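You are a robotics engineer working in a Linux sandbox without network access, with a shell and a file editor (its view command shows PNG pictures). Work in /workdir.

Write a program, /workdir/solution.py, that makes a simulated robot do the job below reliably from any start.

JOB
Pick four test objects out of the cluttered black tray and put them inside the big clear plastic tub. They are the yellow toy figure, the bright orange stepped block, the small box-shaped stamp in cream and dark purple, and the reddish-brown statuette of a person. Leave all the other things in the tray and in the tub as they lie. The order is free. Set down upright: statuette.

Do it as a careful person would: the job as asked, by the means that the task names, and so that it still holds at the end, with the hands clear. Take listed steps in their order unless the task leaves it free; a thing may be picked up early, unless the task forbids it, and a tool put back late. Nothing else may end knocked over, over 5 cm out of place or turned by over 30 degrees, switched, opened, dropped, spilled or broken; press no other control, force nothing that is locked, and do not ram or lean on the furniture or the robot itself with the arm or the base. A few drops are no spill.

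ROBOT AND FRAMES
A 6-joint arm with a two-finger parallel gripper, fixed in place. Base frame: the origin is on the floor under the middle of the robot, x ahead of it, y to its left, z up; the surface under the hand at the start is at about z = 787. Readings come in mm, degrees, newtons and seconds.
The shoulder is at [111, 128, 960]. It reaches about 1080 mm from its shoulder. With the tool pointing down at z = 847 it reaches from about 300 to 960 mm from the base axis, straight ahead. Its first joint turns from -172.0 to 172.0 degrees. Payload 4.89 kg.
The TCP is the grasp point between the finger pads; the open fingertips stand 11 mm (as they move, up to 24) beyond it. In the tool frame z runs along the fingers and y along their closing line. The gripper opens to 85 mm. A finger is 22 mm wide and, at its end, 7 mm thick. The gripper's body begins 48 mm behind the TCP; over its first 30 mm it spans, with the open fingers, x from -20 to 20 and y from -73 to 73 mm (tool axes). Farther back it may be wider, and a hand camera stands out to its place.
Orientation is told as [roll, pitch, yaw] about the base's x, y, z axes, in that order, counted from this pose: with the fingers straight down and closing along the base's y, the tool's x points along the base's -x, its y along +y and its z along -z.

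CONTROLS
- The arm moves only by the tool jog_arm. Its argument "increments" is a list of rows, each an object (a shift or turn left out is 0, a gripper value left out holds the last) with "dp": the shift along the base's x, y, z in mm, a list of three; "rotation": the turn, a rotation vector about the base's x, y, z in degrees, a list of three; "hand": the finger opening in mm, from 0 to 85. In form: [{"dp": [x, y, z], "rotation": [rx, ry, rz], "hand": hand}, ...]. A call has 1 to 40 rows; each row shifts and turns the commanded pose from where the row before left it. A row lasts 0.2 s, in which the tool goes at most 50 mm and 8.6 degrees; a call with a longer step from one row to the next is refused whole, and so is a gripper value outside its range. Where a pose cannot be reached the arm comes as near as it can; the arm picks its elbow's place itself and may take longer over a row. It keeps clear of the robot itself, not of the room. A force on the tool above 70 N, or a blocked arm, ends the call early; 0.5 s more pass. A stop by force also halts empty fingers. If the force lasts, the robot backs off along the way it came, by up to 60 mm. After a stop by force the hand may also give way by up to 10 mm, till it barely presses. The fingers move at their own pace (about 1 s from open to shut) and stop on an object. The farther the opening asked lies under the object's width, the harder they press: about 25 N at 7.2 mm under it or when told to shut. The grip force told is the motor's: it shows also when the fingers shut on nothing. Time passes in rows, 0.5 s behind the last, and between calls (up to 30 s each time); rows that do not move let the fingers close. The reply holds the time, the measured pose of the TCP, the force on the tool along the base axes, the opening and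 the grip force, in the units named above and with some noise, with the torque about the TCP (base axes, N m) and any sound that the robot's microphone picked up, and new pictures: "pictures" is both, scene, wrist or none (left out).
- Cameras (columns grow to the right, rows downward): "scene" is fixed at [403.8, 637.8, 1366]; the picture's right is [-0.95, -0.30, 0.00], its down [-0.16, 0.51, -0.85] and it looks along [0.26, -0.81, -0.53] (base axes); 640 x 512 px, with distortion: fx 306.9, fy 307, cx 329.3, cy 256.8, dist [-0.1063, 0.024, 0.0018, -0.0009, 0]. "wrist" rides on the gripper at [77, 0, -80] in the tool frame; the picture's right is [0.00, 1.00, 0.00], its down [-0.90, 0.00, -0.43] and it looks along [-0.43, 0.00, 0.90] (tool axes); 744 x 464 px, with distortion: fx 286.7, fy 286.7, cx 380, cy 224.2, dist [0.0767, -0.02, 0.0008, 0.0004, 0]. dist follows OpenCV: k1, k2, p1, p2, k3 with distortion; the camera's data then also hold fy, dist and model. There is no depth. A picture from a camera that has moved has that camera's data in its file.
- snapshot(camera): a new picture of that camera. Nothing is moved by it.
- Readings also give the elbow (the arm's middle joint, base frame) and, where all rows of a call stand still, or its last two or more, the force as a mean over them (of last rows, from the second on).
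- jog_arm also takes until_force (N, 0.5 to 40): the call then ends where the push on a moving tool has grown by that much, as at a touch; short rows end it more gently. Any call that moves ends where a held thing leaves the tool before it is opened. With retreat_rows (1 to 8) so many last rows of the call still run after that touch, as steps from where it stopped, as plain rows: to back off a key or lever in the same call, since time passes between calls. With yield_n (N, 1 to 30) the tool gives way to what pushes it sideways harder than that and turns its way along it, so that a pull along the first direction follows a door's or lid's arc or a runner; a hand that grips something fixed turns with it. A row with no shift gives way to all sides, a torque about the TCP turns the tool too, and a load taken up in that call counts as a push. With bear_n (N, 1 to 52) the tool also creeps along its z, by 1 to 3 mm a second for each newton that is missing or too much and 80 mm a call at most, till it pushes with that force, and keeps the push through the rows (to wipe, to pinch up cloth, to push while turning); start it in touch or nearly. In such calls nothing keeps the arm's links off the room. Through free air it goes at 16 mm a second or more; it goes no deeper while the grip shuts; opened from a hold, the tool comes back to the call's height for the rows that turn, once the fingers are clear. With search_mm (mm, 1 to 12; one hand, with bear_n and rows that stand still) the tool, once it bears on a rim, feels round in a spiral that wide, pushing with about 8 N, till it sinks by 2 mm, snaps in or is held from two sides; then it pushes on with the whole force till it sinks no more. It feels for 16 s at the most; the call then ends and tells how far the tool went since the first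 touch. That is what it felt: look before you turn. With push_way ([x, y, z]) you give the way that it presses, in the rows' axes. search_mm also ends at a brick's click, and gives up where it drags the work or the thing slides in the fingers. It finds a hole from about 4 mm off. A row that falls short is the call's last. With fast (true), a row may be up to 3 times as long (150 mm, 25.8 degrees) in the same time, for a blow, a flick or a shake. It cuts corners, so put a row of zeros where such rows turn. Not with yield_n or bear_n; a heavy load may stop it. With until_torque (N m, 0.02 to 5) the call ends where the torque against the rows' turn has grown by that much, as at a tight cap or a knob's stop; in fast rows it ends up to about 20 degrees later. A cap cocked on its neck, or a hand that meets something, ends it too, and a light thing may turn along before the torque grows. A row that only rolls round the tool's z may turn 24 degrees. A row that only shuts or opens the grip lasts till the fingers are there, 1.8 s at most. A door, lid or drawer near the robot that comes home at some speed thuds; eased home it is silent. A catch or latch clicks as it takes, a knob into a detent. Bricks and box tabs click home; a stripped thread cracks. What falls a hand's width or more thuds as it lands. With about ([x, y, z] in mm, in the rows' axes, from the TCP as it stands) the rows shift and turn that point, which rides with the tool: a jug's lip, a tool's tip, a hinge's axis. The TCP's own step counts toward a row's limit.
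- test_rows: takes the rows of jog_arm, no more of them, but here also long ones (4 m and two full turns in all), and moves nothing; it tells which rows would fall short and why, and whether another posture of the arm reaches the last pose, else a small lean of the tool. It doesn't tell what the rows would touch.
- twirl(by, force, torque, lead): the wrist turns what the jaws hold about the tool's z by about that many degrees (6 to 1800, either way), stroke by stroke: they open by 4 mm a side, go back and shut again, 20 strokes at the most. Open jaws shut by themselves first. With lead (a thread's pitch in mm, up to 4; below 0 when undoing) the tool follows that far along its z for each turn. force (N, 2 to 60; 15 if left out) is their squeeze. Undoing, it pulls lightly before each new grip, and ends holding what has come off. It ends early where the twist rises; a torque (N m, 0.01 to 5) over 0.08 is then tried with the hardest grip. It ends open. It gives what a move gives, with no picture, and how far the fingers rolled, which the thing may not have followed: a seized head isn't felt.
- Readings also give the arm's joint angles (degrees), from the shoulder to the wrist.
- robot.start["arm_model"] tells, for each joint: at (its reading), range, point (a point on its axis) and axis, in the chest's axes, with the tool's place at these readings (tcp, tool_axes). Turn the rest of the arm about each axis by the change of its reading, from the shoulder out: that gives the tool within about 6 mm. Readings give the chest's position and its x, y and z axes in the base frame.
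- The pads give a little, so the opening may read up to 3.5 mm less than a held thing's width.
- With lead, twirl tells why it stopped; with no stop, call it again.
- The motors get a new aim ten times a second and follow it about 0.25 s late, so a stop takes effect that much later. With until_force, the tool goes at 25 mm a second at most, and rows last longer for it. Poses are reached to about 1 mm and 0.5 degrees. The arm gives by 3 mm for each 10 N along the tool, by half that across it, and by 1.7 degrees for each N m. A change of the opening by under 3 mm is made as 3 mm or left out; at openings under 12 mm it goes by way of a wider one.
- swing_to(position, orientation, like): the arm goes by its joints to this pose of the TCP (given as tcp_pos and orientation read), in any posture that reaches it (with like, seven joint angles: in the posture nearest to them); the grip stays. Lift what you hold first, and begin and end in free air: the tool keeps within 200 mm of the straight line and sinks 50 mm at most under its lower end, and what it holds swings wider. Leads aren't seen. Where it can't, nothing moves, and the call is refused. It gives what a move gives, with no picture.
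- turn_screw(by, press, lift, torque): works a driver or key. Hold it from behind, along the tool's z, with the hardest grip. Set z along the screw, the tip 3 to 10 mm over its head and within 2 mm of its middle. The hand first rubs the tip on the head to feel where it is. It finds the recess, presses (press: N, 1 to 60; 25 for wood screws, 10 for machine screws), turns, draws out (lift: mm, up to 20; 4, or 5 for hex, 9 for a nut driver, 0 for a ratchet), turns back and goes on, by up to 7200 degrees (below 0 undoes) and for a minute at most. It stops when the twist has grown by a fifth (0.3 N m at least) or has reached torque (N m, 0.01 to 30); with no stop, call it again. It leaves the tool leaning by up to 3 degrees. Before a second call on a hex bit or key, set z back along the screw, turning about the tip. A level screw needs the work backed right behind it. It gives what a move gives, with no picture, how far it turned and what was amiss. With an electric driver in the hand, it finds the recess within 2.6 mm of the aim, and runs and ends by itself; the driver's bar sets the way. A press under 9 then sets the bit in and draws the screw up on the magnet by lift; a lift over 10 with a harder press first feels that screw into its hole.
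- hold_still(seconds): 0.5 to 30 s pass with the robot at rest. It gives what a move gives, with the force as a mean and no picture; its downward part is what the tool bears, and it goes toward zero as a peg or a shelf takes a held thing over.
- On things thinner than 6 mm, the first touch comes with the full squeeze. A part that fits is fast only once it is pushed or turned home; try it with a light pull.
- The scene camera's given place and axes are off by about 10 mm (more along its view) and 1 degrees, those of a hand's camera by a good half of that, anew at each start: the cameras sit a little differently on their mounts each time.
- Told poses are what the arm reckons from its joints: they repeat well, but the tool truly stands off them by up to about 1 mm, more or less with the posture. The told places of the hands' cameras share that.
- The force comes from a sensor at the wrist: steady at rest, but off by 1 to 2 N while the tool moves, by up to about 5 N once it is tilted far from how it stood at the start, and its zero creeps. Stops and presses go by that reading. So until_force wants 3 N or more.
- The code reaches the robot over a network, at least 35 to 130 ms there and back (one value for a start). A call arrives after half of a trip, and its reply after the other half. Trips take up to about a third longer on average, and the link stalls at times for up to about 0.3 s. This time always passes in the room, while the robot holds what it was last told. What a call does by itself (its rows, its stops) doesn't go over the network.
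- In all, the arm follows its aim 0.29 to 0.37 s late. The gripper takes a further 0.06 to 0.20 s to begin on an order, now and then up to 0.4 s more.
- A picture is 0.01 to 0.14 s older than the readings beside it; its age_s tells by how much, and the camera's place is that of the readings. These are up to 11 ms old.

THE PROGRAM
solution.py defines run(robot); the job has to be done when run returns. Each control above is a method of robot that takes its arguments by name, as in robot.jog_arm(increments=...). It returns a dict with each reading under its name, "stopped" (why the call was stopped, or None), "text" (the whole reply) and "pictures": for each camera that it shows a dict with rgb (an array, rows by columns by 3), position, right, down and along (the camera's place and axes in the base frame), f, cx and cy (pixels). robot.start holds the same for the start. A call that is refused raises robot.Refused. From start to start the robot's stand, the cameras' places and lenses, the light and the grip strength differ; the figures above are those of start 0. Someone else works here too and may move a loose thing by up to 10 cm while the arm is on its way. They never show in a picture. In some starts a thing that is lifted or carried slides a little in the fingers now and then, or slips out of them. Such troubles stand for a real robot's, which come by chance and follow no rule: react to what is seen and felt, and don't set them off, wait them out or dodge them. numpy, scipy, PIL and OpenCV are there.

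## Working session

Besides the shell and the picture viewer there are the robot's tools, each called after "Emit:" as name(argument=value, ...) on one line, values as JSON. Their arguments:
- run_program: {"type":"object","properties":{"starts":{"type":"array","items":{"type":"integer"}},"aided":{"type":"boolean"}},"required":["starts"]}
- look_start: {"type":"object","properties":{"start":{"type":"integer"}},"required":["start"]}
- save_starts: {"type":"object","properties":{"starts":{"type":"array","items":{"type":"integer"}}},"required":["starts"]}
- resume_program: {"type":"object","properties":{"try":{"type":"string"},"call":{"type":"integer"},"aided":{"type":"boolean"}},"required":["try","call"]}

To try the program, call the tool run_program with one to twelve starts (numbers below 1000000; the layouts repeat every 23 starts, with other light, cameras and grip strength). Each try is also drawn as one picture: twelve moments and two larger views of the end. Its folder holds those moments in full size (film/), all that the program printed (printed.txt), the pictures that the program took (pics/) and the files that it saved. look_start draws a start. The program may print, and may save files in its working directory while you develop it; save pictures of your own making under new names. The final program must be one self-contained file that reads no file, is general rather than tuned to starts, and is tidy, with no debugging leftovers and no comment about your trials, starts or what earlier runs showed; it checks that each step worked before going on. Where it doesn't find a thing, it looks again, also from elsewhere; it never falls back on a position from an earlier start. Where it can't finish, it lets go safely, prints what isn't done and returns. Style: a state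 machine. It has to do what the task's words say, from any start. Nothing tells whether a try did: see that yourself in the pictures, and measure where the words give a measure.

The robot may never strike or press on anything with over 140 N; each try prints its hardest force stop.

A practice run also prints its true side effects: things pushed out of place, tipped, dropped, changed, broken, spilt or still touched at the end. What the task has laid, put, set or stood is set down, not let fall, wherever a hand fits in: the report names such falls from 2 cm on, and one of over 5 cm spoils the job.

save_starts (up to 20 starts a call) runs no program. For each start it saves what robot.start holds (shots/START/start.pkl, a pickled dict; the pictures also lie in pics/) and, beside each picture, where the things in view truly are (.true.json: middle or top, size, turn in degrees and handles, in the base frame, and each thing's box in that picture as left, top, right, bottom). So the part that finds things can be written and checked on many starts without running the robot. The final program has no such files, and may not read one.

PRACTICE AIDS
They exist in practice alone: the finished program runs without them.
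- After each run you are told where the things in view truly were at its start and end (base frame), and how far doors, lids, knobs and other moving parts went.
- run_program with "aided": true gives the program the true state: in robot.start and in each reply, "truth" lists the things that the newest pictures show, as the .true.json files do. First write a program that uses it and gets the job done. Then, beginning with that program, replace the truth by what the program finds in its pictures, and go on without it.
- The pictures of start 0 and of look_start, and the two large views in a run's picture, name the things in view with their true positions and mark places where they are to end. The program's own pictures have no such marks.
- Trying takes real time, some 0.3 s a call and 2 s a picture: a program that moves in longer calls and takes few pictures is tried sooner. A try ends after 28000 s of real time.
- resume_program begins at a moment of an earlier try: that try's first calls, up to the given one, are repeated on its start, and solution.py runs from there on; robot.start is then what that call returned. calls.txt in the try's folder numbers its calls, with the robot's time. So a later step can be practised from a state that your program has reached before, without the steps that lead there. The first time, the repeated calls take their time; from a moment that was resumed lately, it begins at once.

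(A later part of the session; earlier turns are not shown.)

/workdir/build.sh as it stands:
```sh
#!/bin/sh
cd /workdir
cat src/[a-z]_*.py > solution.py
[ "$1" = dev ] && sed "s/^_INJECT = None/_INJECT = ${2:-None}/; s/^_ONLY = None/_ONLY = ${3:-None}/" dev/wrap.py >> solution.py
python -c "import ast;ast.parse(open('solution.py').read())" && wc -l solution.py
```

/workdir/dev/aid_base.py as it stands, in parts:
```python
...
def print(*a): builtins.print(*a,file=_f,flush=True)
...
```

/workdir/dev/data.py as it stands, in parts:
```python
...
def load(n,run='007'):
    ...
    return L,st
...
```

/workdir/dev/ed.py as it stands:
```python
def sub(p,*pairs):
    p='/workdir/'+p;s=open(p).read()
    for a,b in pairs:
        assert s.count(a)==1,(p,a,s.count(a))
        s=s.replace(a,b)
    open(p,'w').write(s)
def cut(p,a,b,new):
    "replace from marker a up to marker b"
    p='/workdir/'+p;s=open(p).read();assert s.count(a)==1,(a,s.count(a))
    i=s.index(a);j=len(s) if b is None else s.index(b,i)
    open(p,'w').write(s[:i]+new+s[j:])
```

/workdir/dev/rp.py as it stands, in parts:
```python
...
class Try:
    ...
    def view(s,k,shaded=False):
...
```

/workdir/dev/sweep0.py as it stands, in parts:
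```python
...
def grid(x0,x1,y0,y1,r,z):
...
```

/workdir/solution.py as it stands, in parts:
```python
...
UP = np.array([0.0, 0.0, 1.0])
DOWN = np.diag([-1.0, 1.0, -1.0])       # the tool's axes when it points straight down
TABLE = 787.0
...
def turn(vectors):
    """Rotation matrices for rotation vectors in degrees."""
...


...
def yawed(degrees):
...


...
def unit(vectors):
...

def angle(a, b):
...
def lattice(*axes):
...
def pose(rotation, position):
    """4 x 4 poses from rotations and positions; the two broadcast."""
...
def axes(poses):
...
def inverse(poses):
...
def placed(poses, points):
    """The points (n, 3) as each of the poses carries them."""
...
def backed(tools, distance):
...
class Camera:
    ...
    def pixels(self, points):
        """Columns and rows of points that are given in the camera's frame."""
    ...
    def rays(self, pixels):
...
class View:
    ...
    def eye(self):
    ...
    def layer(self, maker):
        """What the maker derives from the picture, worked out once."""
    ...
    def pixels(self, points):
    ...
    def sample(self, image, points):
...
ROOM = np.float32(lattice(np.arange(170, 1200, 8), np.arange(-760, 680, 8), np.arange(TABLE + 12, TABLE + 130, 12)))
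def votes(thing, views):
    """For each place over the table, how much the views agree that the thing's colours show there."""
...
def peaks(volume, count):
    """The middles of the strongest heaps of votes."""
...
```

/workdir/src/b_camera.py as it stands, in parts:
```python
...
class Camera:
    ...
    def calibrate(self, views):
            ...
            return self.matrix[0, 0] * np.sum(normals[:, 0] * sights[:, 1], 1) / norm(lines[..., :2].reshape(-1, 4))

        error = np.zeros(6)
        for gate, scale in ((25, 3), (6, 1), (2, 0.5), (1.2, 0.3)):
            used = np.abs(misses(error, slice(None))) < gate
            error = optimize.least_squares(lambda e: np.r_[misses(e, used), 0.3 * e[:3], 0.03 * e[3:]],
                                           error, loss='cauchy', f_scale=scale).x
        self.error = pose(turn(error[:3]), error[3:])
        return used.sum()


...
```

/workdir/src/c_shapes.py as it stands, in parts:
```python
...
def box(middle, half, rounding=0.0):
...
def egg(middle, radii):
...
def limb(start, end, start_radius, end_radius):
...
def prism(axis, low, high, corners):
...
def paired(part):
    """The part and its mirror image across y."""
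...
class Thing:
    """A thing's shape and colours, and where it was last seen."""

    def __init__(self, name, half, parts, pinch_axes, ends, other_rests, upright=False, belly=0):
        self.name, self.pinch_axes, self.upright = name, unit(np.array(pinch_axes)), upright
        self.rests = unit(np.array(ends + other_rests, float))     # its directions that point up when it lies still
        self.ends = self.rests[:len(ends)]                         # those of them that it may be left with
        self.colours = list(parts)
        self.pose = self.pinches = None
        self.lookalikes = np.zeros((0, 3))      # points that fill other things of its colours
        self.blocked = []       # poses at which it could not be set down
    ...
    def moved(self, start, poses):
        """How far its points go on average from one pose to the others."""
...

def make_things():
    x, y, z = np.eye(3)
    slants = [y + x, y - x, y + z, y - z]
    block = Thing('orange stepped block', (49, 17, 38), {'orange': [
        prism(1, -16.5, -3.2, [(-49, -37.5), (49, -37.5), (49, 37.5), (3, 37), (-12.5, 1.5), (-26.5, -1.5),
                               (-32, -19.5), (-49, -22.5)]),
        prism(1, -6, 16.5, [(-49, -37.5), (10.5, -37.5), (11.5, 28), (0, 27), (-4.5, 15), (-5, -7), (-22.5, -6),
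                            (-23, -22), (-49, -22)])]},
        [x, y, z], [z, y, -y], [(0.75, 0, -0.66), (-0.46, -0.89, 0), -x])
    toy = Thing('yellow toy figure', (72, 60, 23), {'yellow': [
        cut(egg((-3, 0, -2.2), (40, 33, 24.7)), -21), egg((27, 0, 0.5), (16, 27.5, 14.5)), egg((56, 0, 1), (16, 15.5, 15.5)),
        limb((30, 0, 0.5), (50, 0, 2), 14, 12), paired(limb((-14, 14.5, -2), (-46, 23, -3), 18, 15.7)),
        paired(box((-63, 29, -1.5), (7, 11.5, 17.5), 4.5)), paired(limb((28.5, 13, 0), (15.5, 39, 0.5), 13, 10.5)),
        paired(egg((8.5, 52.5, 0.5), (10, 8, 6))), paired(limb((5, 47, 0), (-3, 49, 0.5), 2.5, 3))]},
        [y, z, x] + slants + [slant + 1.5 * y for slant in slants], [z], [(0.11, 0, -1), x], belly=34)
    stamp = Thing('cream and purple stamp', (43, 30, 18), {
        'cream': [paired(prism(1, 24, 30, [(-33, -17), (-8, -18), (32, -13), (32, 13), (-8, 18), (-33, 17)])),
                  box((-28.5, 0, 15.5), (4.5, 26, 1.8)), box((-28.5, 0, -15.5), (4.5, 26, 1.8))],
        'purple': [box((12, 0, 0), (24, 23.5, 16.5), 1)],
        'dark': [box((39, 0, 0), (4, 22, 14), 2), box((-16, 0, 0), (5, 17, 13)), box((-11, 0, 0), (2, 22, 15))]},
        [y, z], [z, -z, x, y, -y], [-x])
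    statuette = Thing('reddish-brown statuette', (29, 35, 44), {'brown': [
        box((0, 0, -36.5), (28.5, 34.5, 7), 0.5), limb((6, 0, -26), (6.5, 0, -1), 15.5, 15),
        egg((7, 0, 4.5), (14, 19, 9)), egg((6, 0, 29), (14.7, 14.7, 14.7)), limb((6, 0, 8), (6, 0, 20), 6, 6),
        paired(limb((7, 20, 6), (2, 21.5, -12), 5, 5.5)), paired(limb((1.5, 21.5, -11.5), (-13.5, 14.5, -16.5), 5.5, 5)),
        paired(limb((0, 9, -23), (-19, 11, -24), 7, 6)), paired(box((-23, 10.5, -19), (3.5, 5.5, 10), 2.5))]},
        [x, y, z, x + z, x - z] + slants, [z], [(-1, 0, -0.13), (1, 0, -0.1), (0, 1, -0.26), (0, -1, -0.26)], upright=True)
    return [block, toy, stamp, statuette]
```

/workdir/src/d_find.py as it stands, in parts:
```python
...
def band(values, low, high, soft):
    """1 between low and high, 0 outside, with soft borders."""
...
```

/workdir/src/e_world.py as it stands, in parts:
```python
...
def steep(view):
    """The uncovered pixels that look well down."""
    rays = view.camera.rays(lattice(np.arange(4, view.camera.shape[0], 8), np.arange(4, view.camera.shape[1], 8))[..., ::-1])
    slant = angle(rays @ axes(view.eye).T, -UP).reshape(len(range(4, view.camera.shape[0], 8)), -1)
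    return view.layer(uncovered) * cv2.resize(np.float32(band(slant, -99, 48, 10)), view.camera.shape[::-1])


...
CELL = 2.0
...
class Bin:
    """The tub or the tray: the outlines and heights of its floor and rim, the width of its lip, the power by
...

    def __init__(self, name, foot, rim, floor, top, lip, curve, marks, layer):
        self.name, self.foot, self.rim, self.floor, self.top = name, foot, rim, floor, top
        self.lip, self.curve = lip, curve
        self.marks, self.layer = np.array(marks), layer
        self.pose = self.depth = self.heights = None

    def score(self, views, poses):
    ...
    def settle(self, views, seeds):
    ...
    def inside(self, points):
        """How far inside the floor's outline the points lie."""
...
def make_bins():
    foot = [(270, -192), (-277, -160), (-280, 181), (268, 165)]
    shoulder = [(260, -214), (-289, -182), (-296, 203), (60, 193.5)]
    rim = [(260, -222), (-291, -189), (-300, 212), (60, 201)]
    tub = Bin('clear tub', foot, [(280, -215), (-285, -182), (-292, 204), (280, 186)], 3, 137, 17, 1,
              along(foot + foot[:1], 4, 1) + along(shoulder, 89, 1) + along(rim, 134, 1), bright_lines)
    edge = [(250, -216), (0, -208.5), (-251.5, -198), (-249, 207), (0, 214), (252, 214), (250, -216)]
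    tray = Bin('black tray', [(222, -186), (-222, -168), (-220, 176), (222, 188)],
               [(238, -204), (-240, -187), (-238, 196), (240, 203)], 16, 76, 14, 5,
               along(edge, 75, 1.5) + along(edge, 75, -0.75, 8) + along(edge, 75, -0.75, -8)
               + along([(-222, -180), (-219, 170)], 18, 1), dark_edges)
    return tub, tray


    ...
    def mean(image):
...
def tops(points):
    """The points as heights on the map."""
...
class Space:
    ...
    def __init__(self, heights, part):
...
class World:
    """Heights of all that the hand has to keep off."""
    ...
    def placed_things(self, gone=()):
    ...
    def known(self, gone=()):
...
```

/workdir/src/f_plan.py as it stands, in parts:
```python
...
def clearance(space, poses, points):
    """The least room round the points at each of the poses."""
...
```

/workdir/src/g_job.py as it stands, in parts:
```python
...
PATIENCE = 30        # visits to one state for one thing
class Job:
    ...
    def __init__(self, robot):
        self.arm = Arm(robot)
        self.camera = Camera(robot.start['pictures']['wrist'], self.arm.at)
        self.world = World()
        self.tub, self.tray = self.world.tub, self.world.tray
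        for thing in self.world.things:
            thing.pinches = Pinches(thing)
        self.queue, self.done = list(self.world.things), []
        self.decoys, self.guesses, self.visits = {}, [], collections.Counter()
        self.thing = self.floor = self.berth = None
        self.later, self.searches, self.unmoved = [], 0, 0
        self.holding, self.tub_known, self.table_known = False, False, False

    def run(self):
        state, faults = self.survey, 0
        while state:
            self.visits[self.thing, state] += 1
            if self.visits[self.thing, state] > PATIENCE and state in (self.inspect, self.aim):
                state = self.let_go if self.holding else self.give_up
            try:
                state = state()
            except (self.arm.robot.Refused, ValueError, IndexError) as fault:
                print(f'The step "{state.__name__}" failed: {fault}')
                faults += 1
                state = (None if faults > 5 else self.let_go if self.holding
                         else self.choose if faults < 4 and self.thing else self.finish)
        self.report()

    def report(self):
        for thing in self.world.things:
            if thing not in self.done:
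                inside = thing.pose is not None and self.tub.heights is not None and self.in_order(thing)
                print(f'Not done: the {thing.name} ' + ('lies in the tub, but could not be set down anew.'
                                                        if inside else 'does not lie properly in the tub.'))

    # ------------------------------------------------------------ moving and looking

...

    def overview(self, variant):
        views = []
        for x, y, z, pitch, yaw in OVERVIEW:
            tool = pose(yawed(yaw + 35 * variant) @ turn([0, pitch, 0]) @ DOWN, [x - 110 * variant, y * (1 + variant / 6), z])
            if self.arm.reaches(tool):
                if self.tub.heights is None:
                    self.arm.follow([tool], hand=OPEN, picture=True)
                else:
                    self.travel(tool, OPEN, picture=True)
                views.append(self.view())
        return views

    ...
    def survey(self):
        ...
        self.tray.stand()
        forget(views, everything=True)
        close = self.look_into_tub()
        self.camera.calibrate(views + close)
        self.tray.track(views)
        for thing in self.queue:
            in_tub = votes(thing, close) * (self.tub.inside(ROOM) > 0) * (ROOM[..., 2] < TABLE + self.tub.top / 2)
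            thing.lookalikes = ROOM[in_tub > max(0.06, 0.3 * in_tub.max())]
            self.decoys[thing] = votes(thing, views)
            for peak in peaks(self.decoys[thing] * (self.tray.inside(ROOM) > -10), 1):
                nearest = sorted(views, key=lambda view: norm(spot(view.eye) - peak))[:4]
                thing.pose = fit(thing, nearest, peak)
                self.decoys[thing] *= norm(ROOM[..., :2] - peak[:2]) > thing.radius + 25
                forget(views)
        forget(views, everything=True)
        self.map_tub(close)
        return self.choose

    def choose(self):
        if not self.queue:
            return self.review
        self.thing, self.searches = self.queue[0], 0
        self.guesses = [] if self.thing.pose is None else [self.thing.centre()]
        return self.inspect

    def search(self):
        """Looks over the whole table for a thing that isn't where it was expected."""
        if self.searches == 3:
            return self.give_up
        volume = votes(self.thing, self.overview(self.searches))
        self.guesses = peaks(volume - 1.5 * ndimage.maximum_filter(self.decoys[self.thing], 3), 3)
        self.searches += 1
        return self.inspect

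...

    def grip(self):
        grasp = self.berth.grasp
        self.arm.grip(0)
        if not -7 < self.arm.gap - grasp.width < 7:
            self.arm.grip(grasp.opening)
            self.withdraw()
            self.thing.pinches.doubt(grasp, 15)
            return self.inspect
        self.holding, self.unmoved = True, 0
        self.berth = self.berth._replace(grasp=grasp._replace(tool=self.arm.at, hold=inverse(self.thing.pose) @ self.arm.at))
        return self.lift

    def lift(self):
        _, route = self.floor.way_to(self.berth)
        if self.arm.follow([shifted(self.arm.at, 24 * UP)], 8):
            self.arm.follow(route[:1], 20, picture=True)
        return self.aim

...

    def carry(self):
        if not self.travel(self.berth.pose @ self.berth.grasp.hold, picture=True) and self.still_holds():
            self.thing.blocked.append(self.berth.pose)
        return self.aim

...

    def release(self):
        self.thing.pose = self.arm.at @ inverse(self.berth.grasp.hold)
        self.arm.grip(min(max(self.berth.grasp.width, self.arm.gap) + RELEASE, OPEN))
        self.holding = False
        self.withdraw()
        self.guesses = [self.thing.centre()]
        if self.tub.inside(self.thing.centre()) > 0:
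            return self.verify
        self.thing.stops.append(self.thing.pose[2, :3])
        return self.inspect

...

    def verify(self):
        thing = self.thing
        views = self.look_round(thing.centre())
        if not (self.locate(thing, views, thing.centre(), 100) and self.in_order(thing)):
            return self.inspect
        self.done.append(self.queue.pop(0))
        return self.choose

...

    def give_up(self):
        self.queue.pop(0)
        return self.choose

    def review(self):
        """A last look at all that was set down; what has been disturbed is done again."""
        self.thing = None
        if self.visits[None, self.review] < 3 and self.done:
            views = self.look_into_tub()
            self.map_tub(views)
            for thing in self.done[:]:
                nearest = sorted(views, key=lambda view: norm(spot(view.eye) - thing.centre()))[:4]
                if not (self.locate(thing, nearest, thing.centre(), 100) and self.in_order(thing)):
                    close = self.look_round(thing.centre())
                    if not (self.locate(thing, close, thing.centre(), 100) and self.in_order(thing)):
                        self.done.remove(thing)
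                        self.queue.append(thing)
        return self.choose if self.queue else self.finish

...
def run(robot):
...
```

```bash
cd /workdir/dev && python - <<'EOF'
from ed import *
cut('src/g_job.py','''    def run(self):
        state, faults''','''    def report(self):''','''    def run(self):
        state = self.survey
        while state:
            self.visits[self.thing, state] += 1
            if self.visits[self.thing, state] > PATIENCE and state in (self.inspect, self.aim):
                state = self.let_go if self.holding else self.give_up
            try:
                state = state()
            except Exception as fault:      # no fault may leave a thing hanging in the hand
                print(f'The step "{state.__name__}" failed: {fault}')
                state = self.after_fault()
        self.report()

    def after_fault(self):
        """Lets go safely and begins the thing anew; after several faults the job ends."""
        self.faults += 1
        if self.faults > 5:
            return None
        if self.holding:
            return self.let_go
        return self.choose if self.faults < 4 and self.thing else self.finish

''')
sub('src/g_job.py',
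('''        self.decoys, self.guesses, self.visits = {}, [], collections.Counter()
        self.thing = self.floor = self.berth = None
        self.later, self.searches, self.unmoved = [], 0, 0
        self.holding, self.tub_known, self.table_known = False, False, False
''','''        self.visits = collections.Counter()
        self.thing = None                       # the thing that is being worked on
        self.guesses = []                       # the places at which to look for it
        self.floor = self.berth = None          # where it is to be set down
        self.later = []                         # the berths that are kept free for the things after it
        self.backdrop = {}                      # for each thing, the votes that other things draw
        self.unmoved = 0                        # close looks in a row that found it as it was
        self.searches = self.faults = 0
        self.holding = self.tub_known = self.table_known = False
'''),
('''            self.decoys[thing] = votes(thing, views)
            for peak in peaks(self.decoys[thing] * (self.tray.inside(ROOM) > -10), 1):
''','''            self.backdrop[thing] = votes(thing, views)
            for peak in peaks(self.backdrop[thing] * (self.tray.inside(ROOM) > -10), 1):
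'''),
('self.decoys[thing] *= norm','self.backdrop[thing] *= norm'),
('''        self.guesses = peaks(volume - 1.5 * ndimage.maximum_filter(self.decoys[self.thing], 3), 3)
''','''        distrust = 0.75 * (2 - self.searches)
        self.guesses = peaks(volume - distrust * ndimage.maximum_filter(self.backdrop[self.thing], 3), 3)
'''),
('''    def choose(self):
''','''    def choose(self):
        """Turns to the next thing."""
'''),
('''    def grip(self):
''','''    def grip(self):
        """Shuts the fingers; they have to stop at the thing's width."""
'''),
('''    def lift(self):
''','''    def lift(self):
        """Raises the thing, slowly at first, till it is clear of all else."""
'''),
('''    def carry(self):
''','''    def carry(self):
        """Brings the thing above its berth."""
'''),
('''    def release(self):
''','''    def release(self):
        """Opens the fingers a little and draws them back."""
'''),
('''    def verify(self):
''','''    def verify(self):
        """Looks whether the thing rests properly in the tub."""
'''),
('''    def give_up(self):
''','''    def give_up(self):
        """Leaves the thing undone."""
'''),
('''        if self.visits[None, self.review] < 3 and self.done:
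''','''        if self.done:
'''),
('''    def overview(self, variant):
''','''    def overview(self, variant):
        """Views of the whole table; each variant looks from other places."""
'''),
('''    def report(self):
''','''    def report(self):
        """Prints what isn't done."""
'''),
('''        self.berth = self.berth._replace(grasp=grasp._replace(tool=self.arm.at, hold=inverse(self.thing.pose) @ self.arm.at))
''','''        hold = inverse(self.thing.pose) @ self.arm.at
        self.berth = self.berth._replace(grasp=grasp._replace(tool=self.arm.at, hold=hold))
'''),
('''            tool = pose(yawed(yaw + 35 * variant) @ turn([0, pitch, 0]) @ DOWN, [x - 110 * variant, y * (1 + variant / 6), z])
''','''            place = [x - 110 * variant, y * (1 + variant / 6), z]
            tool = pose(yawed(yaw + 35 * variant) @ turn([0, pitch, 0]) @ DOWN, place)
'''))
sub('src/b_camera.py',('''        return used.sum()
''',''))
sub('src/e_world.py',('def __init__(self, name, foot, rim','def __init__(self, foot, rim'),
('self.name, self.foot, self.rim, self.floor, self.top = name, foot, rim, floor, top\n        self.lip, self.curve = lip, curve','self.foot, self.rim, self.floor, self.top, self.lip, self.curve = foot, rim, floor, top, lip, curve'),
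("Bin('clear tub', foot","Bin(foot"),("Bin('black tray', [","Bin(["))
EOF
cd .. && ./build.sh && awk 'length>120{print FILENAME":"FNR": "$0}' src/*.py; python -m pyflakes solution.py 2>&1 | head -3
python - <<'EOF'
import ast,re
s=open('/workdir/solution.py').read();t=ast.parse(s)
names={n.name for n in ast.walk(t) if isinstance(n,(ast.FunctionDef,ast.ClassDef))}|{n.attr for n in ast.walk(t) if isinstance(n,ast.Attribute) and isinstance(n.ctx,ast.Store)}|{n.id for n in ast.walk(t) if isinstance(n,ast.Name) and isinstance(n.ctx,ast.Store)}
loads={n.attr for n in ast.walk(t) if isinstance(n,ast.Attribute) and isinstance(n.ctx,ast.Load)}|{n.id for n in ast.walk(t) if isinstance(n,ast.Name) and isinstance(n.ctx,ast.Load)}
print('unused',names-loads)
for f in ast.walk(t):
    if isinstance(f,ast.FunctionDef):
        st={n.id for n in ast.walk(f) if isinstance(n,ast.Name) and isinstance(n.ctx,ast.Store)}|{a.arg for a in f.args.args}
        ld={n.id for n in ast.walk(f) if isinstance(n,ast.Name) and isinstance(n.ctx,ast.Load)}
        if st-ld-{'_','self'}: print(f.name,st-ld)
EOF
```

```text
1866 solution.py
src/c_shapes.py:154:         cut(egg((-3, 0, -2.2), (40, 33, 24.7)), -21), egg((27, 0, 0.5), (16, 27.5, 14.5)), egg((56, 0, 1), (16, 15.5, 15.5)),
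src/c_shapes.py:168:         paired(limb((7, 20, 6), (2, 21.5, -12), 5, 5.5)), paired(limb((1.5, 21.5, -11.5), (-13.5, 14.5, -16.5), 5.5, 5)),
src/c_shapes.py:170:         [x, y, z, x + z, x - z] + slants, [z], [(-1, 0, -0.13), (1, 0, -0.1), (0, 1, -0.26), (0, -1, -0.26)], upright=True)
src/d_find.py:230:         corners = np.int32(np.stack(view.camera.pixels(seen), -1) * (8 / 3)).reshape(len(poses), len(thing.scales), -1, 2)
src/d_find.py:266:             np.r_[0, 0, 0, 0.5 * play * closing], np.r_[0.7 * play * across, 0, 0, 0], np.r_[0.7 * play * ahead, 0, 0, 0]]
src/e_world.py:19:     rays = view.camera.rays(lattice(np.arange(4, view.camera.shape[0], 8), np.arange(4, view.camera.shape[1], 8))[..., ::-1])
src/e_world.py:68:             guesses.append((fits.max(), pose(yawed(yaw), [*coarse[np.unravel_index(fits.argmax(), fits.shape)], TABLE])))
src/e_world.py:80:         self.pose, _ = self.settle(views, np.vstack([self.pose[None], seeds[np.argsort(-self.score(views, seeds))[:2]]]))
src/e_world.py:92:         self.heights = np.where(beyond < self.lip, TABLE + self.floor + slope ** self.curve * (self.top - self.floor), 0)
src/e_world.py:125:         tones, means = [np.ascontiguousarray(sample[..., :3]) for sample in samples], [mean(sample) for sample in samples]
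src/e_world.py:164:             like = (brightness > 0.8) & (np.ptp(ratio, axis=2) < (0.06 + 0.08 * band(brightness, 1.3, 99, 0.3)) * brightness)
src/e_world.py:208:             outside, inside = (CELL * cv2.distanceTransform(mask, cv2.DIST_L2, 5).clip(0, 30) for mask in (1 - taken, taken))
src/e_world.py:231:         return tops(np.vstack([np.zeros((1, 3))] + [placed(thing.pose, thing.skin) for thing in self.placed_things(gone)]))
src/f_plan.py:242:         hand_room = np.minimum(clearance(self.space, tools, fingers), clearance(self.space, backed(tools, 25), fingers[::2]))
python3.13: No module named pyflakes
unused {'__init__', '_', '__call__'}
```

```bash
cd /workdir/dev && python - <<'EOF'
from ed import *
cut('src/c_shapes.py','def make_things():',None,'''def make_things():
    """The four things, each in its own frame, in the order in which they are moved."""
    x, y, z = np.eye(3)
    slants = [y + x, y - x, y + z, y - z]
    block = Thing(
        'orange stepped block', (49, 17, 38),
        {'orange': [prism(1, -16.5, -3.2, [(-49, -37.5), (49, -37.5), (49, 37.5), (3, 37), (-12.5, 1.5),
                                           (-26.5, -1.5), (-32, -19.5), (-49, -22.5)]),
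                    prism(1, -6, 16.5, [(-49, -37.5), (10.5, -37.5), (11.5, 28), (0, 27), (-4.5, 15), (-5, -7),
                                        (-22.5, -6), (-23, -22), (-49, -22)])]},
        pinch_axes=[x, y, z], ends=[z, y, -y], other_rests=[(0.75, 0, -0.66), (-0.46, -0.89, 0), -x])
    toy = Thing(
        'yellow toy figure', (72, 60, 23),
        {'yellow': [cut(egg((-3, 0, -2.2), (40, 33, 24.7)), -21), egg((27, 0, 0.5), (16, 27.5, 14.5)),
                    egg((56, 0, 1), (16, 15.5, 15.5)), limb((30, 0, 0.5), (50, 0, 2), 14, 12),
                    paired(limb((-14, 14.5, -2), (-46, 23, -3), 18, 15.7)),
                    paired(box((-63, 29, -1.5), (7, 11.5, 17.5), 4.5)),
                    paired(limb((28.5, 13, 0), (15.5, 39, 0.5), 13, 10.5)),
                    paired(egg((8.5, 52.5, 0.5), (10, 8, 6))), paired(limb((5, 47, 0), (-3, 49, 0.5), 2.5, 3))]},
        pinch_axes=[y, z, x] + slants + [slant + 1.5 * y for slant in slants],
        ends=[z], other_rests=[(0.11, 0, -1), x], belly=34)
    stamp = Thing(
        'cream and purple stamp', (43, 30, 18),
        {'cream': [paired(prism(1, 24, 30, [(-33, -17), (-8, -18), (32, -13), (32, 13), (-8, 18), (-33, 17)])),
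                   box((-28.5, 0, 15.5), (4.5, 26, 1.8)), box((-28.5, 0, -15.5), (4.5, 26, 1.8))],
         'purple': [box((12, 0, 0), (24, 23.5, 16.5), 1)],
         'dark': [box((39, 0, 0), (4, 22, 14), 2), box((-16, 0, 0), (5, 17, 13)), box((-11, 0, 0), (2, 22, 15))]},
        pinch_axes=[y, z], ends=[z, -z, x, y, -y], other_rests=[-x])
    statuette = Thing(
        'reddish-brown statuette', (29, 35, 44),
        {'brown': [box((0, 0, -36.5), (28.5, 34.5, 7), 0.5), limb((6, 0, -26), (6.5, 0, -1), 15.5, 15),
                   egg((7, 0, 4.5), (14, 19, 9)), egg((6, 0, 29), (14.7, 14.7, 14.7)),
                   limb((6, 0, 8), (6, 0, 20), 6, 6), paired(limb((7, 20, 6), (2, 21.5, -12), 5, 5.5)),
                   paired(limb((1.5, 21.5, -11.5), (-13.5, 14.5, -16.5), 5.5, 5)),
                   paired(limb((0, 9, -23), (-19, 11, -24), 7, 6)), paired(box((-23, 10.5, -19), (3.5, 5.5, 10), 2.5))]},
        pinch_axes=[x, y, z, x + z, x - z] + slants,
        ends=[z], other_rests=[(-1, 0, -0.13), (1, 0, -0.1), (0, 1, -0.26), (0, -1, -0.26)], upright=True)
    return [block, toy, stamp, statuette]
''')
sub('src/c_shapes.py',('''    """A thing's shape and colours, and where it was last seen."""
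''','''    """A thing's shape and colours, and where it was last seen. It is given by its half size, its parts (signed
    distance functions) for each colour, and the lines along which the fingers may close on it."""
'''),("limb((0, 9, -23), (-19, 11, -24), 7, 6)), paired(box","limb((0, 9, -23), (-19, 11, -24), 7, 6)),\n                   paired(box"))
sub('src/d_find.py',('''        corners = np.int32(np.stack(view.camera.pixels(seen), -1) * (8 / 3)).reshape(len(poses), len(thing.scales), -1, 2)
''','''        corners = np.int32(np.stack(view.camera.pixels(seen), -1) * (8 / 3))
        corners = corners.reshape(len(poses), len(thing.scales), -1, 2)
'''),
('''            np.r_[0, 0, 0, 0.5 * play * closing], np.r_[0.7 * play * across, 0, 0, 0], np.r_[0.7 * play * ahead, 0, 0, 0]]
''','''            np.r_[0, 0, 0, 0.5 * play * closing], np.r_[0.7 * play * across, 0, 0, 0],
            np.r_[0.7 * play * ahead, 0, 0, 0]]
'''))
cut('src/e_world.py','''    rays = view.camera.rays(lattice(''','''    return view.layer(uncovered) * cv2.resize''','''    grid = lattice(*[np.arange(4, size, 8) for size in view.camera.shape])
    slant = angle(view.camera.rays(grid[..., ::-1]) @ axes(view.eye).T, -UP).reshape(grid.shape[:2])
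''')
sub('src/e_world.py',('''            guesses.append((fits.max(), pose(yawed(yaw), [*coarse[np.unravel_index(fits.argmax(), fits.shape)], TABLE])))
''','''            place = coarse[np.unravel_index(fits.argmax(), fits.shape)]
            guesses.append((fits.max(), pose(yawed(yaw), [*place, TABLE])))
'''),
('''        self.pose, _ = self.settle(views, np.vstack([self.pose[None], seeds[np.argsort(-self.score(views, seeds))[:2]]]))
''','''        seeds = seeds[np.argsort(-self.score(views, seeds))[:2]]
        self.pose, _ = self.settle(views, np.vstack([self.pose[None], seeds]))
'''),
('''        self.heights = np.where(beyond < self.lip, TABLE + self.floor + slope ** self.curve * (self.top - self.floor), 0)
''','''        rise = slope ** self.curve * (self.top - self.floor)
        self.heights = np.where(beyond < self.lip, TABLE + self.floor + rise, 0)
'''),
('''        tones, means = [np.ascontiguousarray(sample[..., :3]) for sample in samples], [mean(sample) for sample in samples]
        tints = [unit(tone) for tone in tones]
''','''        tones = [np.ascontiguousarray(sample[..., :3]) for sample in samples]
        means, tints = [mean(sample) for sample in samples], [unit(tone) for tone in tones]
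'''),
('''            like = (brightness > 0.8) & (np.ptp(ratio, axis=2) < (0.06 + 0.08 * band(brightness, 1.3, 99, 0.3)) * brightness)
''','''            leeway = (0.06 + 0.08 * band(brightness, 1.3, 99, 0.3)) * brightness
            like = (brightness > 0.8) & (np.ptp(ratio, axis=2) < leeway)
'''),
('''            outside, inside = (CELL * cv2.distanceTransform(mask, cv2.DIST_L2, 5).clip(0, 30) for mask in (1 - taken, taken))
''','''            outside, inside = (CELL * cv2.distanceTransform(mask, cv2.DIST_L2, 5).clip(0, 30)
                               for mask in (1 - taken, taken))
'''),
('''        return tops(np.vstack([np.zeros((1, 3))] + [placed(thing.pose, thing.skin) for thing in self.placed_things(gone)]))
''','''        skins = [placed(thing.pose, thing.skin) for thing in self.placed_things(gone)]
        return tops(np.vstack([np.zeros((0, 3))] + skins))
'''))
sub('src/f_plan.py',('''        hand_room = np.minimum(clearance(self.space, tools, fingers), clearance(self.space, backed(tools, 25), fingers[::2]))
''','''        hand_room = np.minimum(clearance(self.space, tools, fingers),
                               clearance(self.space, backed(tools, 25), fingers[::2]))
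'''))
EOF
cp things.pkl /tmp/things_old.pkl; cat > t.py <<'EOF'
from rp import *
old=pickle.load(open('/tmp/things_old.pkl','rb'));new=make_things()
print([(np.allclose(a.points,b.points),np.allclose(a.rests,b.rests),np.allclose(a.pinch_axes,b.pinch_axes),len(a.ends)==len(b.ends),a.upright==b.upright,len(a.belly[0])==len(b.belly[0])) for a,b in zip(old,new)])
W=World();print(W.known().max())
T=Try('020_start57');v=T.view(3);print(steep(v).mean())
EOF
python t.py; cd .. && ./build.sh && awk 'length>120{print FILENAME":"FNR": "$0}' src/*.py; grep -n "#" solution.py | grep -v "# -----" | cut -c1-130; cp solution.py dev/final_v2.py
```

```text
[(True, True, True, True, True, True), (True, True, True, True, True, True), (True, True, True, True, True, True), (True, True, True, True, True, True)]
0.0
0.41810086
1887 solution.py
24:DOWN = np.diag([-1.0, 1.0, -1.0])       # the tool's axes when it points straight down
467:        self.rests = unit(np.array(ends + other_rests, float))     # its directions that point up when it lies still
468:        self.ends = self.rests[:len(ends)]                         # those of them that it may be left with
471:        self.lookalikes = np.zeros((0, 3))      # points that fill other things of its colours
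472:        self.blocked = []       # poses at which it could not be set down
473:        self.stops = []         # the sides that were up when it was put on the table to be taken anew
483:        self.belly = self.skin[trunk], normals[trunk]              # where its front differs from its back
568:    red = hue - 18 * (sat - 0.6)        # sheen turns the hue of red things as it pales them
752:LEVEL = np.eye(6)[2:5]       # the ways in which a thing can move on a floor
1132:STEEPEST = 68.0      # the most that the tool leans
1133:BARRED = 1e5         # the cost of a pose on a route that the arm can't take
1134:RELEASE = 10.0       # how much wider than a thing the fingers open to let go of it
1439:# x, y, z, pitch and yaw of the tool for a look over the whole table
1442:# the camera's place and what it looks at, from the middle of the tub's floor
1446:# the camera's place, from a thing
1448:PATIENCE = 30        # visits to one state for one thing
1463:        self.thing = None                       # the thing that is being worked on
1464:        self.guesses = []                       # the places at which to look for it
1465:        self.floor = self.berth = None          # where it is to be set down
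1466:        self.later = []                         # the berths that are kept free for the things after it
1467:        self.backdrop = {}                      # for each thing, the votes that other things draw
1468:        self.unmoved = 0                        # close looks in a row that found it as it was
1480:            except Exception as fault:      # no fault may leave a thing hanging in the hand
```

Emit:
run_program(starts=[1001,1002,1003,1004,1005,1006,1007], aided=false)

```text
start 1001: the program ran to its end; ended at 481 s after 111 calls; force stops 0; side effects: none; picture: runs/021_start1001/film.png
truly, at the start (base frame, mm): toy figure middle [718.0, 86.0, 824.0], turned -93.0 degrees; printed step block middle [697.0, 5.0, 840.0], turned -94.0 degrees; self-inking stamp middle [691.0, -46.0, 821.0], turned 89.0 degrees; printed statuette middle [883.0, 244.0, 846.0], turned -90.0 degrees; stamp grip middle [706.0, -46.0, 820.0], slid to -0.0 (shut 0.0, open 11.0); round tape measure middle [768.0, 41.0, 815.0], turned -90.0 degrees; wall hook pack middle [820.0, -1.0, 821.0], turned -119.0 degrees; pipe connector middle [817.0, -70.0, 828.0], turned -90.0 degrees; dish brush middle [831.0, 152.0, 841.0], turned -71.0 degrees; magnet pack middle [803.0, 154.0, 809.0], turned -70.0 degrees
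truly, at the end (base frame, mm): toy figure middle [670.0, -482.0, 811.0], turned 134.0 degrees; printed step block middle [662.0, -337.0, 828.0], turned -135.0 degrees; self-inking stamp middle [787.0, -490.0, 808.0], turned -4.0 degrees; printed statuette middle [654.0, -240.0, 834.0], turned -177.0 degrees; round tape measure middle [768.0, 41.0, 815.0], turned -90.0 degrees; wall hook pack middle [820.0, -1.0, 821.0], turned -119.0 degrees; pipe connector middle [817.0, -70.0, 828.0], turned -90.0 degrees; dish brush middle [831.0, 152.0, 841.0], turned -71.0 degrees; magnet pack middle [803.0, 154.0, 809.0], turned -70.0 degrees; picking tray middle [850.0, 91.0, 831.0], turned -90.0 degrees
truly, parts that move: stamp grip slides from 0 (shut) to 11 (open) mm: -0 at the start, -0 to -0 on the way, -0 at the end

start 1002: the program ran to its end; ended at 1391 s after 348 calls; force stops 0; side effects: none; picture: runs/021_start1002/film.png
truly, at the start (base frame, mm): toy figure middle [718.0, 135.0, 824.0], turned -93.0 degrees; printed step block middle [697.0, 55.0, 840.0], turned -94.0 degrees; self-inking stamp middle [691.0, 4.0, 821.0], turned 89.0 degrees; printed statuette middle [883.0, 294.0, 846.0], turned -90.0 degrees; stamp grip middle [706.0, 3.0, 820.0], slid to -0.0 (shut 0.0, open 11.0); round tape measure middle [768.0, 91.0, 815.0], turned -90.0 degrees
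truly, at the end (base frame, mm): toy figure middle [977.0, -384.0, 811.0], turned 120.0 degrees; printed step block middle [677.0, -422.0, 828.0], turned 117.0 degrees; self-inking stamp middle [799.0, -437.0, 808.0], turned -31.0 degrees; printed statuette middle [655.0, -185.0, 834.0], turned -177.0 degrees; round tape measure middle [768.0, 91.0, 815.0], turned -90.0 degrees; pipe connector middle [817.0, -20.0, 828.0], turned -90.0 degrees; wall hook pack middle [820.0, 49.0, 821.0], turned -119.0 degrees; picking tray middle [850.0, 141.0, 831.0], turned -90.0 degrees; dish brush middle [831.0, 202.0, 841.0], turned -71.0 degrees; magnet pack middle [803.0, 204.0, 809.0], turned -70.0 degrees
truly, parts that move: stamp grip slides from 0 (shut) to 11 (open) mm: -0 at the start, -0 to -0 on the way, -0 at the end

start 1003: the program ran to its end; ended at 473 s after 112 calls; force stops 0; side effects: none; picture: runs/021_start1003/film.png
truly, at the start (base frame, mm): toy figure middle [718.0, 135.0, 824.0], turned -93.0 degrees; printed step block middle [697.0, 55.0, 840.0], turned -94.0 degrees; self-inking stamp middle [691.0, 4.0, 821.0], turned 89.0 degrees; printed statuette middle [883.0, 294.0, 846.0], turned -90.0 degrees; stamp grip middle [706.0, 3.0, 820.0], slid to -0.0 (shut 0.0, open 11.0); teether pack middle [782.0, -285.0, 835.0], turned -68.0 degrees
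truly, at the end (base frame, mm): toy figure middle [940.0, -434.0, 811.0], turned -112.0 degrees; printed step block middle [799.0, -434.0, 828.0], turned -158.0 degrees; self-inking stamp middle [695.0, -432.0, 808.0], turned 20.0 degrees; printed statuette middle [664.0, -350.0, 834.0], turned -48.0 degrees; round tape measure middle [768.0, 91.0, 815.0], turned -90.0 degrees; pipe connector middle [817.0, -20.0, 828.0], turned -90.0 degrees; wall hook pack middle [820.0, 49.0, 821.0], turned -119.0 degrees; picking tray middle [850.0, 141.0, 831.0], turned -90.0 degrees; dish brush middle [831.0, 202.0, 841.0], turned -71.0 degrees; magnet pack middle [803.0, 204.0, 809.0], turned -70.0 degrees
truly, parts that move: stamp grip slides from 0 (shut) to 11 (open) mm: -0 at the start, -0 to -0 on the way, -0 at the end

start 1004: the program ran to its end; ended at 479 s after 111 calls; force stops 0; side effects: none; picture: runs/021_start1004/film.png
truly, at the start (base frame, mm): toy figure middle [718.0, 135.0, 824.0], turned -93.0 degrees; printed step block middle [697.0, 55.0, 840.0], turned -94.0 degrees; self-inking stamp middle [691.0, 4.0, 821.0], turned 89.0 degrees; printed statuette middle [883.0, 294.0, 846.0], turned -90.0 degrees; stamp grip middle [706.0, 3.0, 820.0], slid to -0.0 (shut 0.0, open 11.0)
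truly, at the end (base frame, mm): toy figure middle [911.0, -434.0, 811.0], turned -96.0 degrees; printed step block middle [675.0, -423.0, 828.0], turned 102.0 degrees; self-inking stamp middle [767.0, -433.0, 808.0], turned 3.0 degrees; printed statuette middle [670.0, -351.0, 834.0], turned -59.0 degrees; round tape measure middle [768.0, 91.0, 815.0], turned -90.0 degrees; pipe connector middle [817.0, -20.0, 828.0], turned -90.0 degrees; wall hook pack middle [820.0, 49.0, 821.0], turned -119.0 degrees; picking tray middle [850.0, 141.0, 831.0], turned -90.0 degrees; dish brush middle [831.0, 202.0, 841.0], turned -71.0 degrees; magnet pack middle [803.0, 204.0, 809.0], turned -70.0 degrees
truly, parts that move: stamp grip slides from 0 (shut) to 11 (open) mm: -0 at the start, -0 to -0 on the way, -0 at the end

start 1005: the program ran to its end; ended at 457 s after 110 calls; force stops 0; side effects: none; picture: runs/021_start1005/film.png
truly, at the start (base frame, mm): toy figure middle [718.0, 135.0, 824.0], turned -93.0 degrees; printed step block middle [697.0, 55.0, 840.0], turned -94.0 degrees; self-inking stamp middle [691.0, 4.0, 821.0], turned 89.0 degrees; printed statuette middle [883.0, 294.0, 846.0], turned -90.0 degrees
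truly, at the end (base frame, mm): toy figure middle [676.0, -419.0, 811.0], turned 128.0 degrees; printed step block middle [795.0, -433.0, 828.0], turned 166.0 degrees; self-inking stamp middle [661.0, -321.0, 808.0], turned -70.0 degrees; printed statuette middle [655.0, -187.0, 834.0], turned -172.0 degrees; round tape measure middle [768.0, 91.0, 815.0], turned -90.0 degrees; pipe connector middle [817.0, -20.0, 828.0], turned -90.0 degrees; wall hook pack middle [820.0, 49.0, 821.0], turned -119.0 degrees; picking tray middle [850.0, 141.0, 831.0], turned -90.0 degrees; dish brush middle [831.0, 202.0, 841.0], turned -71.0 degrees; magnet pack middle [803.0, 204.0, 809.0], turned -70.0 degrees
truly, parts that move: stamp grip slides from 0 (shut) to 11 (open) mm: -0 at the start, -0 to -0 on the way, -0 at the end

start 1006: the program ran to its end; ended at 475 s after 112 calls; force stops 0; side effects: none; picture: runs/021_start1006/film.png
truly, at the start (base frame, mm): toy figure middle [718.0, 135.0, 824.0], turned -93.0 degrees; printed step block middle [697.0, 55.0, 840.0], turned -94.0 degrees; self-inking stamp middle [691.0, 4.0, 821.0], turned 89.0 degrees; printed statuette middle [883.0, 294.0, 846.0], turned -90.0 degrees; stamp grip middle [706.0, 3.0, 820.0], slid to -0.0 (shut 0.0, open 11.0)
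truly, at the end (base frame, mm): toy figure middle [937.0, -436.0, 811.0], turned -111.0 degrees; printed step block middle [664.0, -359.0, 830.0], turned 76.0 degrees; self-inking stamp middle [687.0, -428.0, 808.0], turned -2.0 degrees; printed statuette middle [766.0, -430.0, 834.0], turned 5.0 degrees; round tape measure middle [768.0, 91.0, 815.0], turned -90.0 degrees; pipe connector middle [817.0, -20.0, 828.0], turned -90.0 degrees; wall hook pack middle [820.0, 49.0, 821.0], turned -119.0 degrees; picking tray middle [850.0, 141.0, 831.0], turned -90.0 degrees; dish brush middle [831.0, 202.0, 841.0], turned -71.0 degrees; magnet pack middle [803.0, 204.0, 809.0], turned -70.0 degrees
truly, parts that move: stamp grip slides from 0 (shut) to 11 (open) mm: -0 at the start, -0 to -0 on the way, -0 at the end

start 1007: the program ran to its end; ended at 463 s after 109 calls; force stops 0; side effects: none; picture: runs/021_start1007/film.png
truly, at the start (base frame, mm): toy figure middle [718.0, 136.0, 824.0], turned -93.0 degrees; printed step block middle [697.0, 55.0, 840.0], turned -94.0 degrees; self-inking stamp middle [691.0, 4.0, 821.0], turned 89.0 degrees; printed statuette middle [883.0, 294.0, 846.0], turned -90.0 degrees
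truly, at the end (base frame, mm): toy figure middle [678.0, -426.0, 812.0], turned 126.0 degrees; printed step block middle [658.0, -278.0, 828.0], turned -134.0 degrees; self-inking stamp middle [802.0, -434.0, 808.0], turned 3.0 degrees; printed statuette middle [654.0, -186.0, 834.0], turned -176.0 degrees; round tape measure middle [768.0, 91.0, 815.0], turned -90.0 degrees; pipe connector middle [817.0, -20.0, 828.0], turned -90.0 degrees; wall hook pack middle [820.0, 49.0, 821.0], turned -119.0 degrees; picking tray middle [850.0, 141.0, 831.0], turned -90.0 degrees; dish brush middle [831.0, 202.0, 841.0], turned -71.0 degrees; magnet pack middle [803.0, 204.0, 809.0], turned -70.0 degrees
truly, parts that move: stamp grip slides from 0 (shut) to 11 (open) mm: -0 at the start, -0 to -0 on the way, -0 at the end
```

View /workdir/runs/021_start1002/film.png

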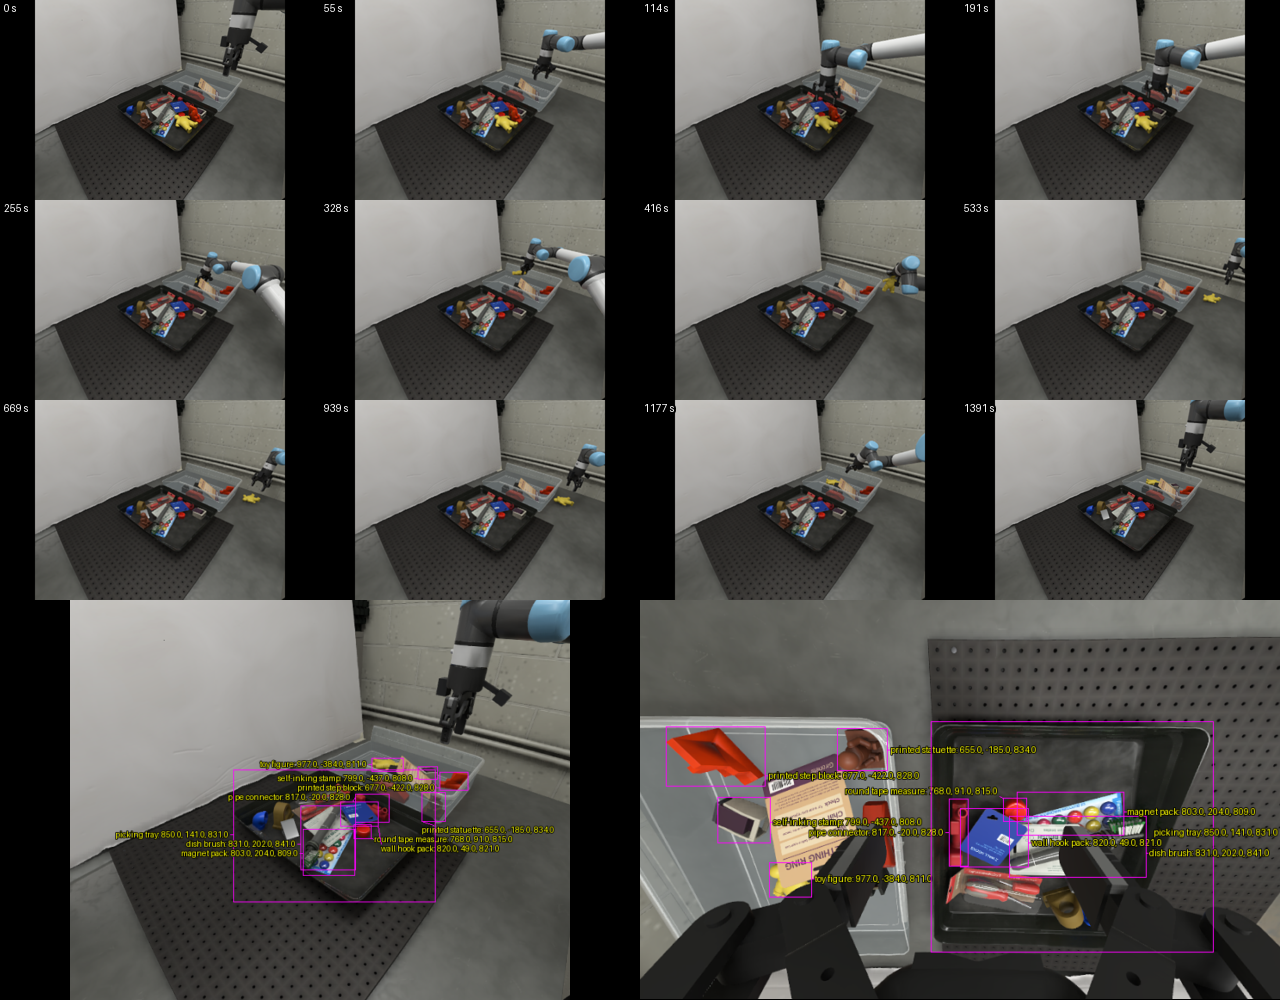

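```bash
cd /workdir/runs; ls 021_start1002 021_start1002/film | head -30; ls 021_start1002/pics | head -4; ls 021_start1002/pics | wc -l; cat 021_start100*/printed.txt; head -c 600 021_start1002/pics/0?0*wrist.json | head -30
```

```text
021_start1002:
calls.txt
film
film.png
pics
printed.txt
solution.py

021_start1002/film:
00_0s.png
01_55s.png
02_114s.png
03_191s.png
04_255s.png
05_328s.png
06_416s.png
07_533s.png
08_669s.png
09_939s.png
10_1177s.png
11_1391s.png
000_scene.json
000_scene.png
000_wrist.json
000_wrist.png
376
==> 021_start1002/pics/000_wrist.json <==
{"position": [473.2, 105.4, 1255.8], "right": [0.0001, 1.0, -0.0015], "down": [0.902, 0.0005, 0.4318], "along": [0.4318, -0.0014, -0.902], "f": 286.7, "cx": 380.0, "cy": 224.2, "fy": 286.7, "dist": [0.0767, -0.02, 0.0008, 0.0004, 0], "model": "radial", "age_s": 0.049}
==> 021_start1002/pics/010_wrist.json <==
{"position": [618.2, -186.8, 1078.1], "right": [0.4964, 0.8681, -0.0024], "down": [0.7843, -0.4472, 0.4299], "along": [0.3721, -0.2153, -0.9029], "f": 286.7, "cx": 380.0, "cy": 224.2, "fy": 286.7, "dist": [0.0767, -0.02, 0.0008, 0.0004, 0], "model": "radial", "age_s": 0.038}
==> 021_start1002/pics/020_wrist.json <==
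{"position": [698.8, -93.4, 1047.1], "right": [-0.9378, 0.3473, -0.0014], "down": [0.3123, 0.8451, 0.434], "along": [0.1519, 0.4064, -0.9009], "f": 286.7, "cx": 380.0, "cy": 224.2, "fy": 286.7, "dist": [0.0767, -0.02, 0.0008, 0.0004, 0], "model": "radial", "age_s": 0.031}
==> 021_start1002/pics/080_wrist.json <==
{"position": [795.9, -495.3, 1060.2], "right": [-0.8523, 0.4923, -0.1766], "down": [0.3883, 0.8219, 0.4168], "along": [0.3503, 0.2866, -0.8917], "f": 286.7, "cx": 380.0, "cy": 224.2, "fy": 286.7, "dist": [0.0767, -0.02, 0.0008, 0.0004, 0], "model": "radial", "age_s": 0.052}
==> 021_start1002/pics/090_wrist.json <==
{"position": [950.8, -437.9, 996.6], "right": [-0.3585, -0.9335, 0.0053], "down": [-0.9173, 0.3533, 0.1838], "along": [-0.1735, 0.061, -0.9829], "f": 286.7, "cx": 380.0, "cy": 224.2, "fy": 286.7, "dist": [0.0767, -0.02, 0.0008, 0.0004, 0], "model": "radial", "age_s": 0.041}
```

```bash
cd /workdir && ls && cmp solution.py dev/final_v2.py && echo same && wc -l solution.py src/* && cat build.sh && ls runs | tail -12
```

```text
build.sh
dev
pics
runs
shots
solution.py
src
start0
same
  1887 solution.py
   229 src/a_base.py
   134 src/b_camera.py
   183 src/c_shapes.py
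   300 src/d_find.py
   268 src/e_world.py
   320 src/f_plan.py
   453 src/g_job.py
  3774 total
#!/bin/sh
cd /workdir
cat src/[a-z]_*.py > solution.py
[ "$1" = dev ] && sed "s/^_INJECT = None/_INJECT = ${2:-None}/; s/^_ONLY = None/_ONLY = ${3:-None}/" dev/wrap.py >> solution.py
python -c "import ast;ast.parse(open('solution.py').read())" && wc -l solution.py
020_start59
020_start60
020_start61
020_start62
020_start63
021_start1001
021_start1002
021_start1003
021_start1004
021_start1005
021_start1006
021_start1007
```

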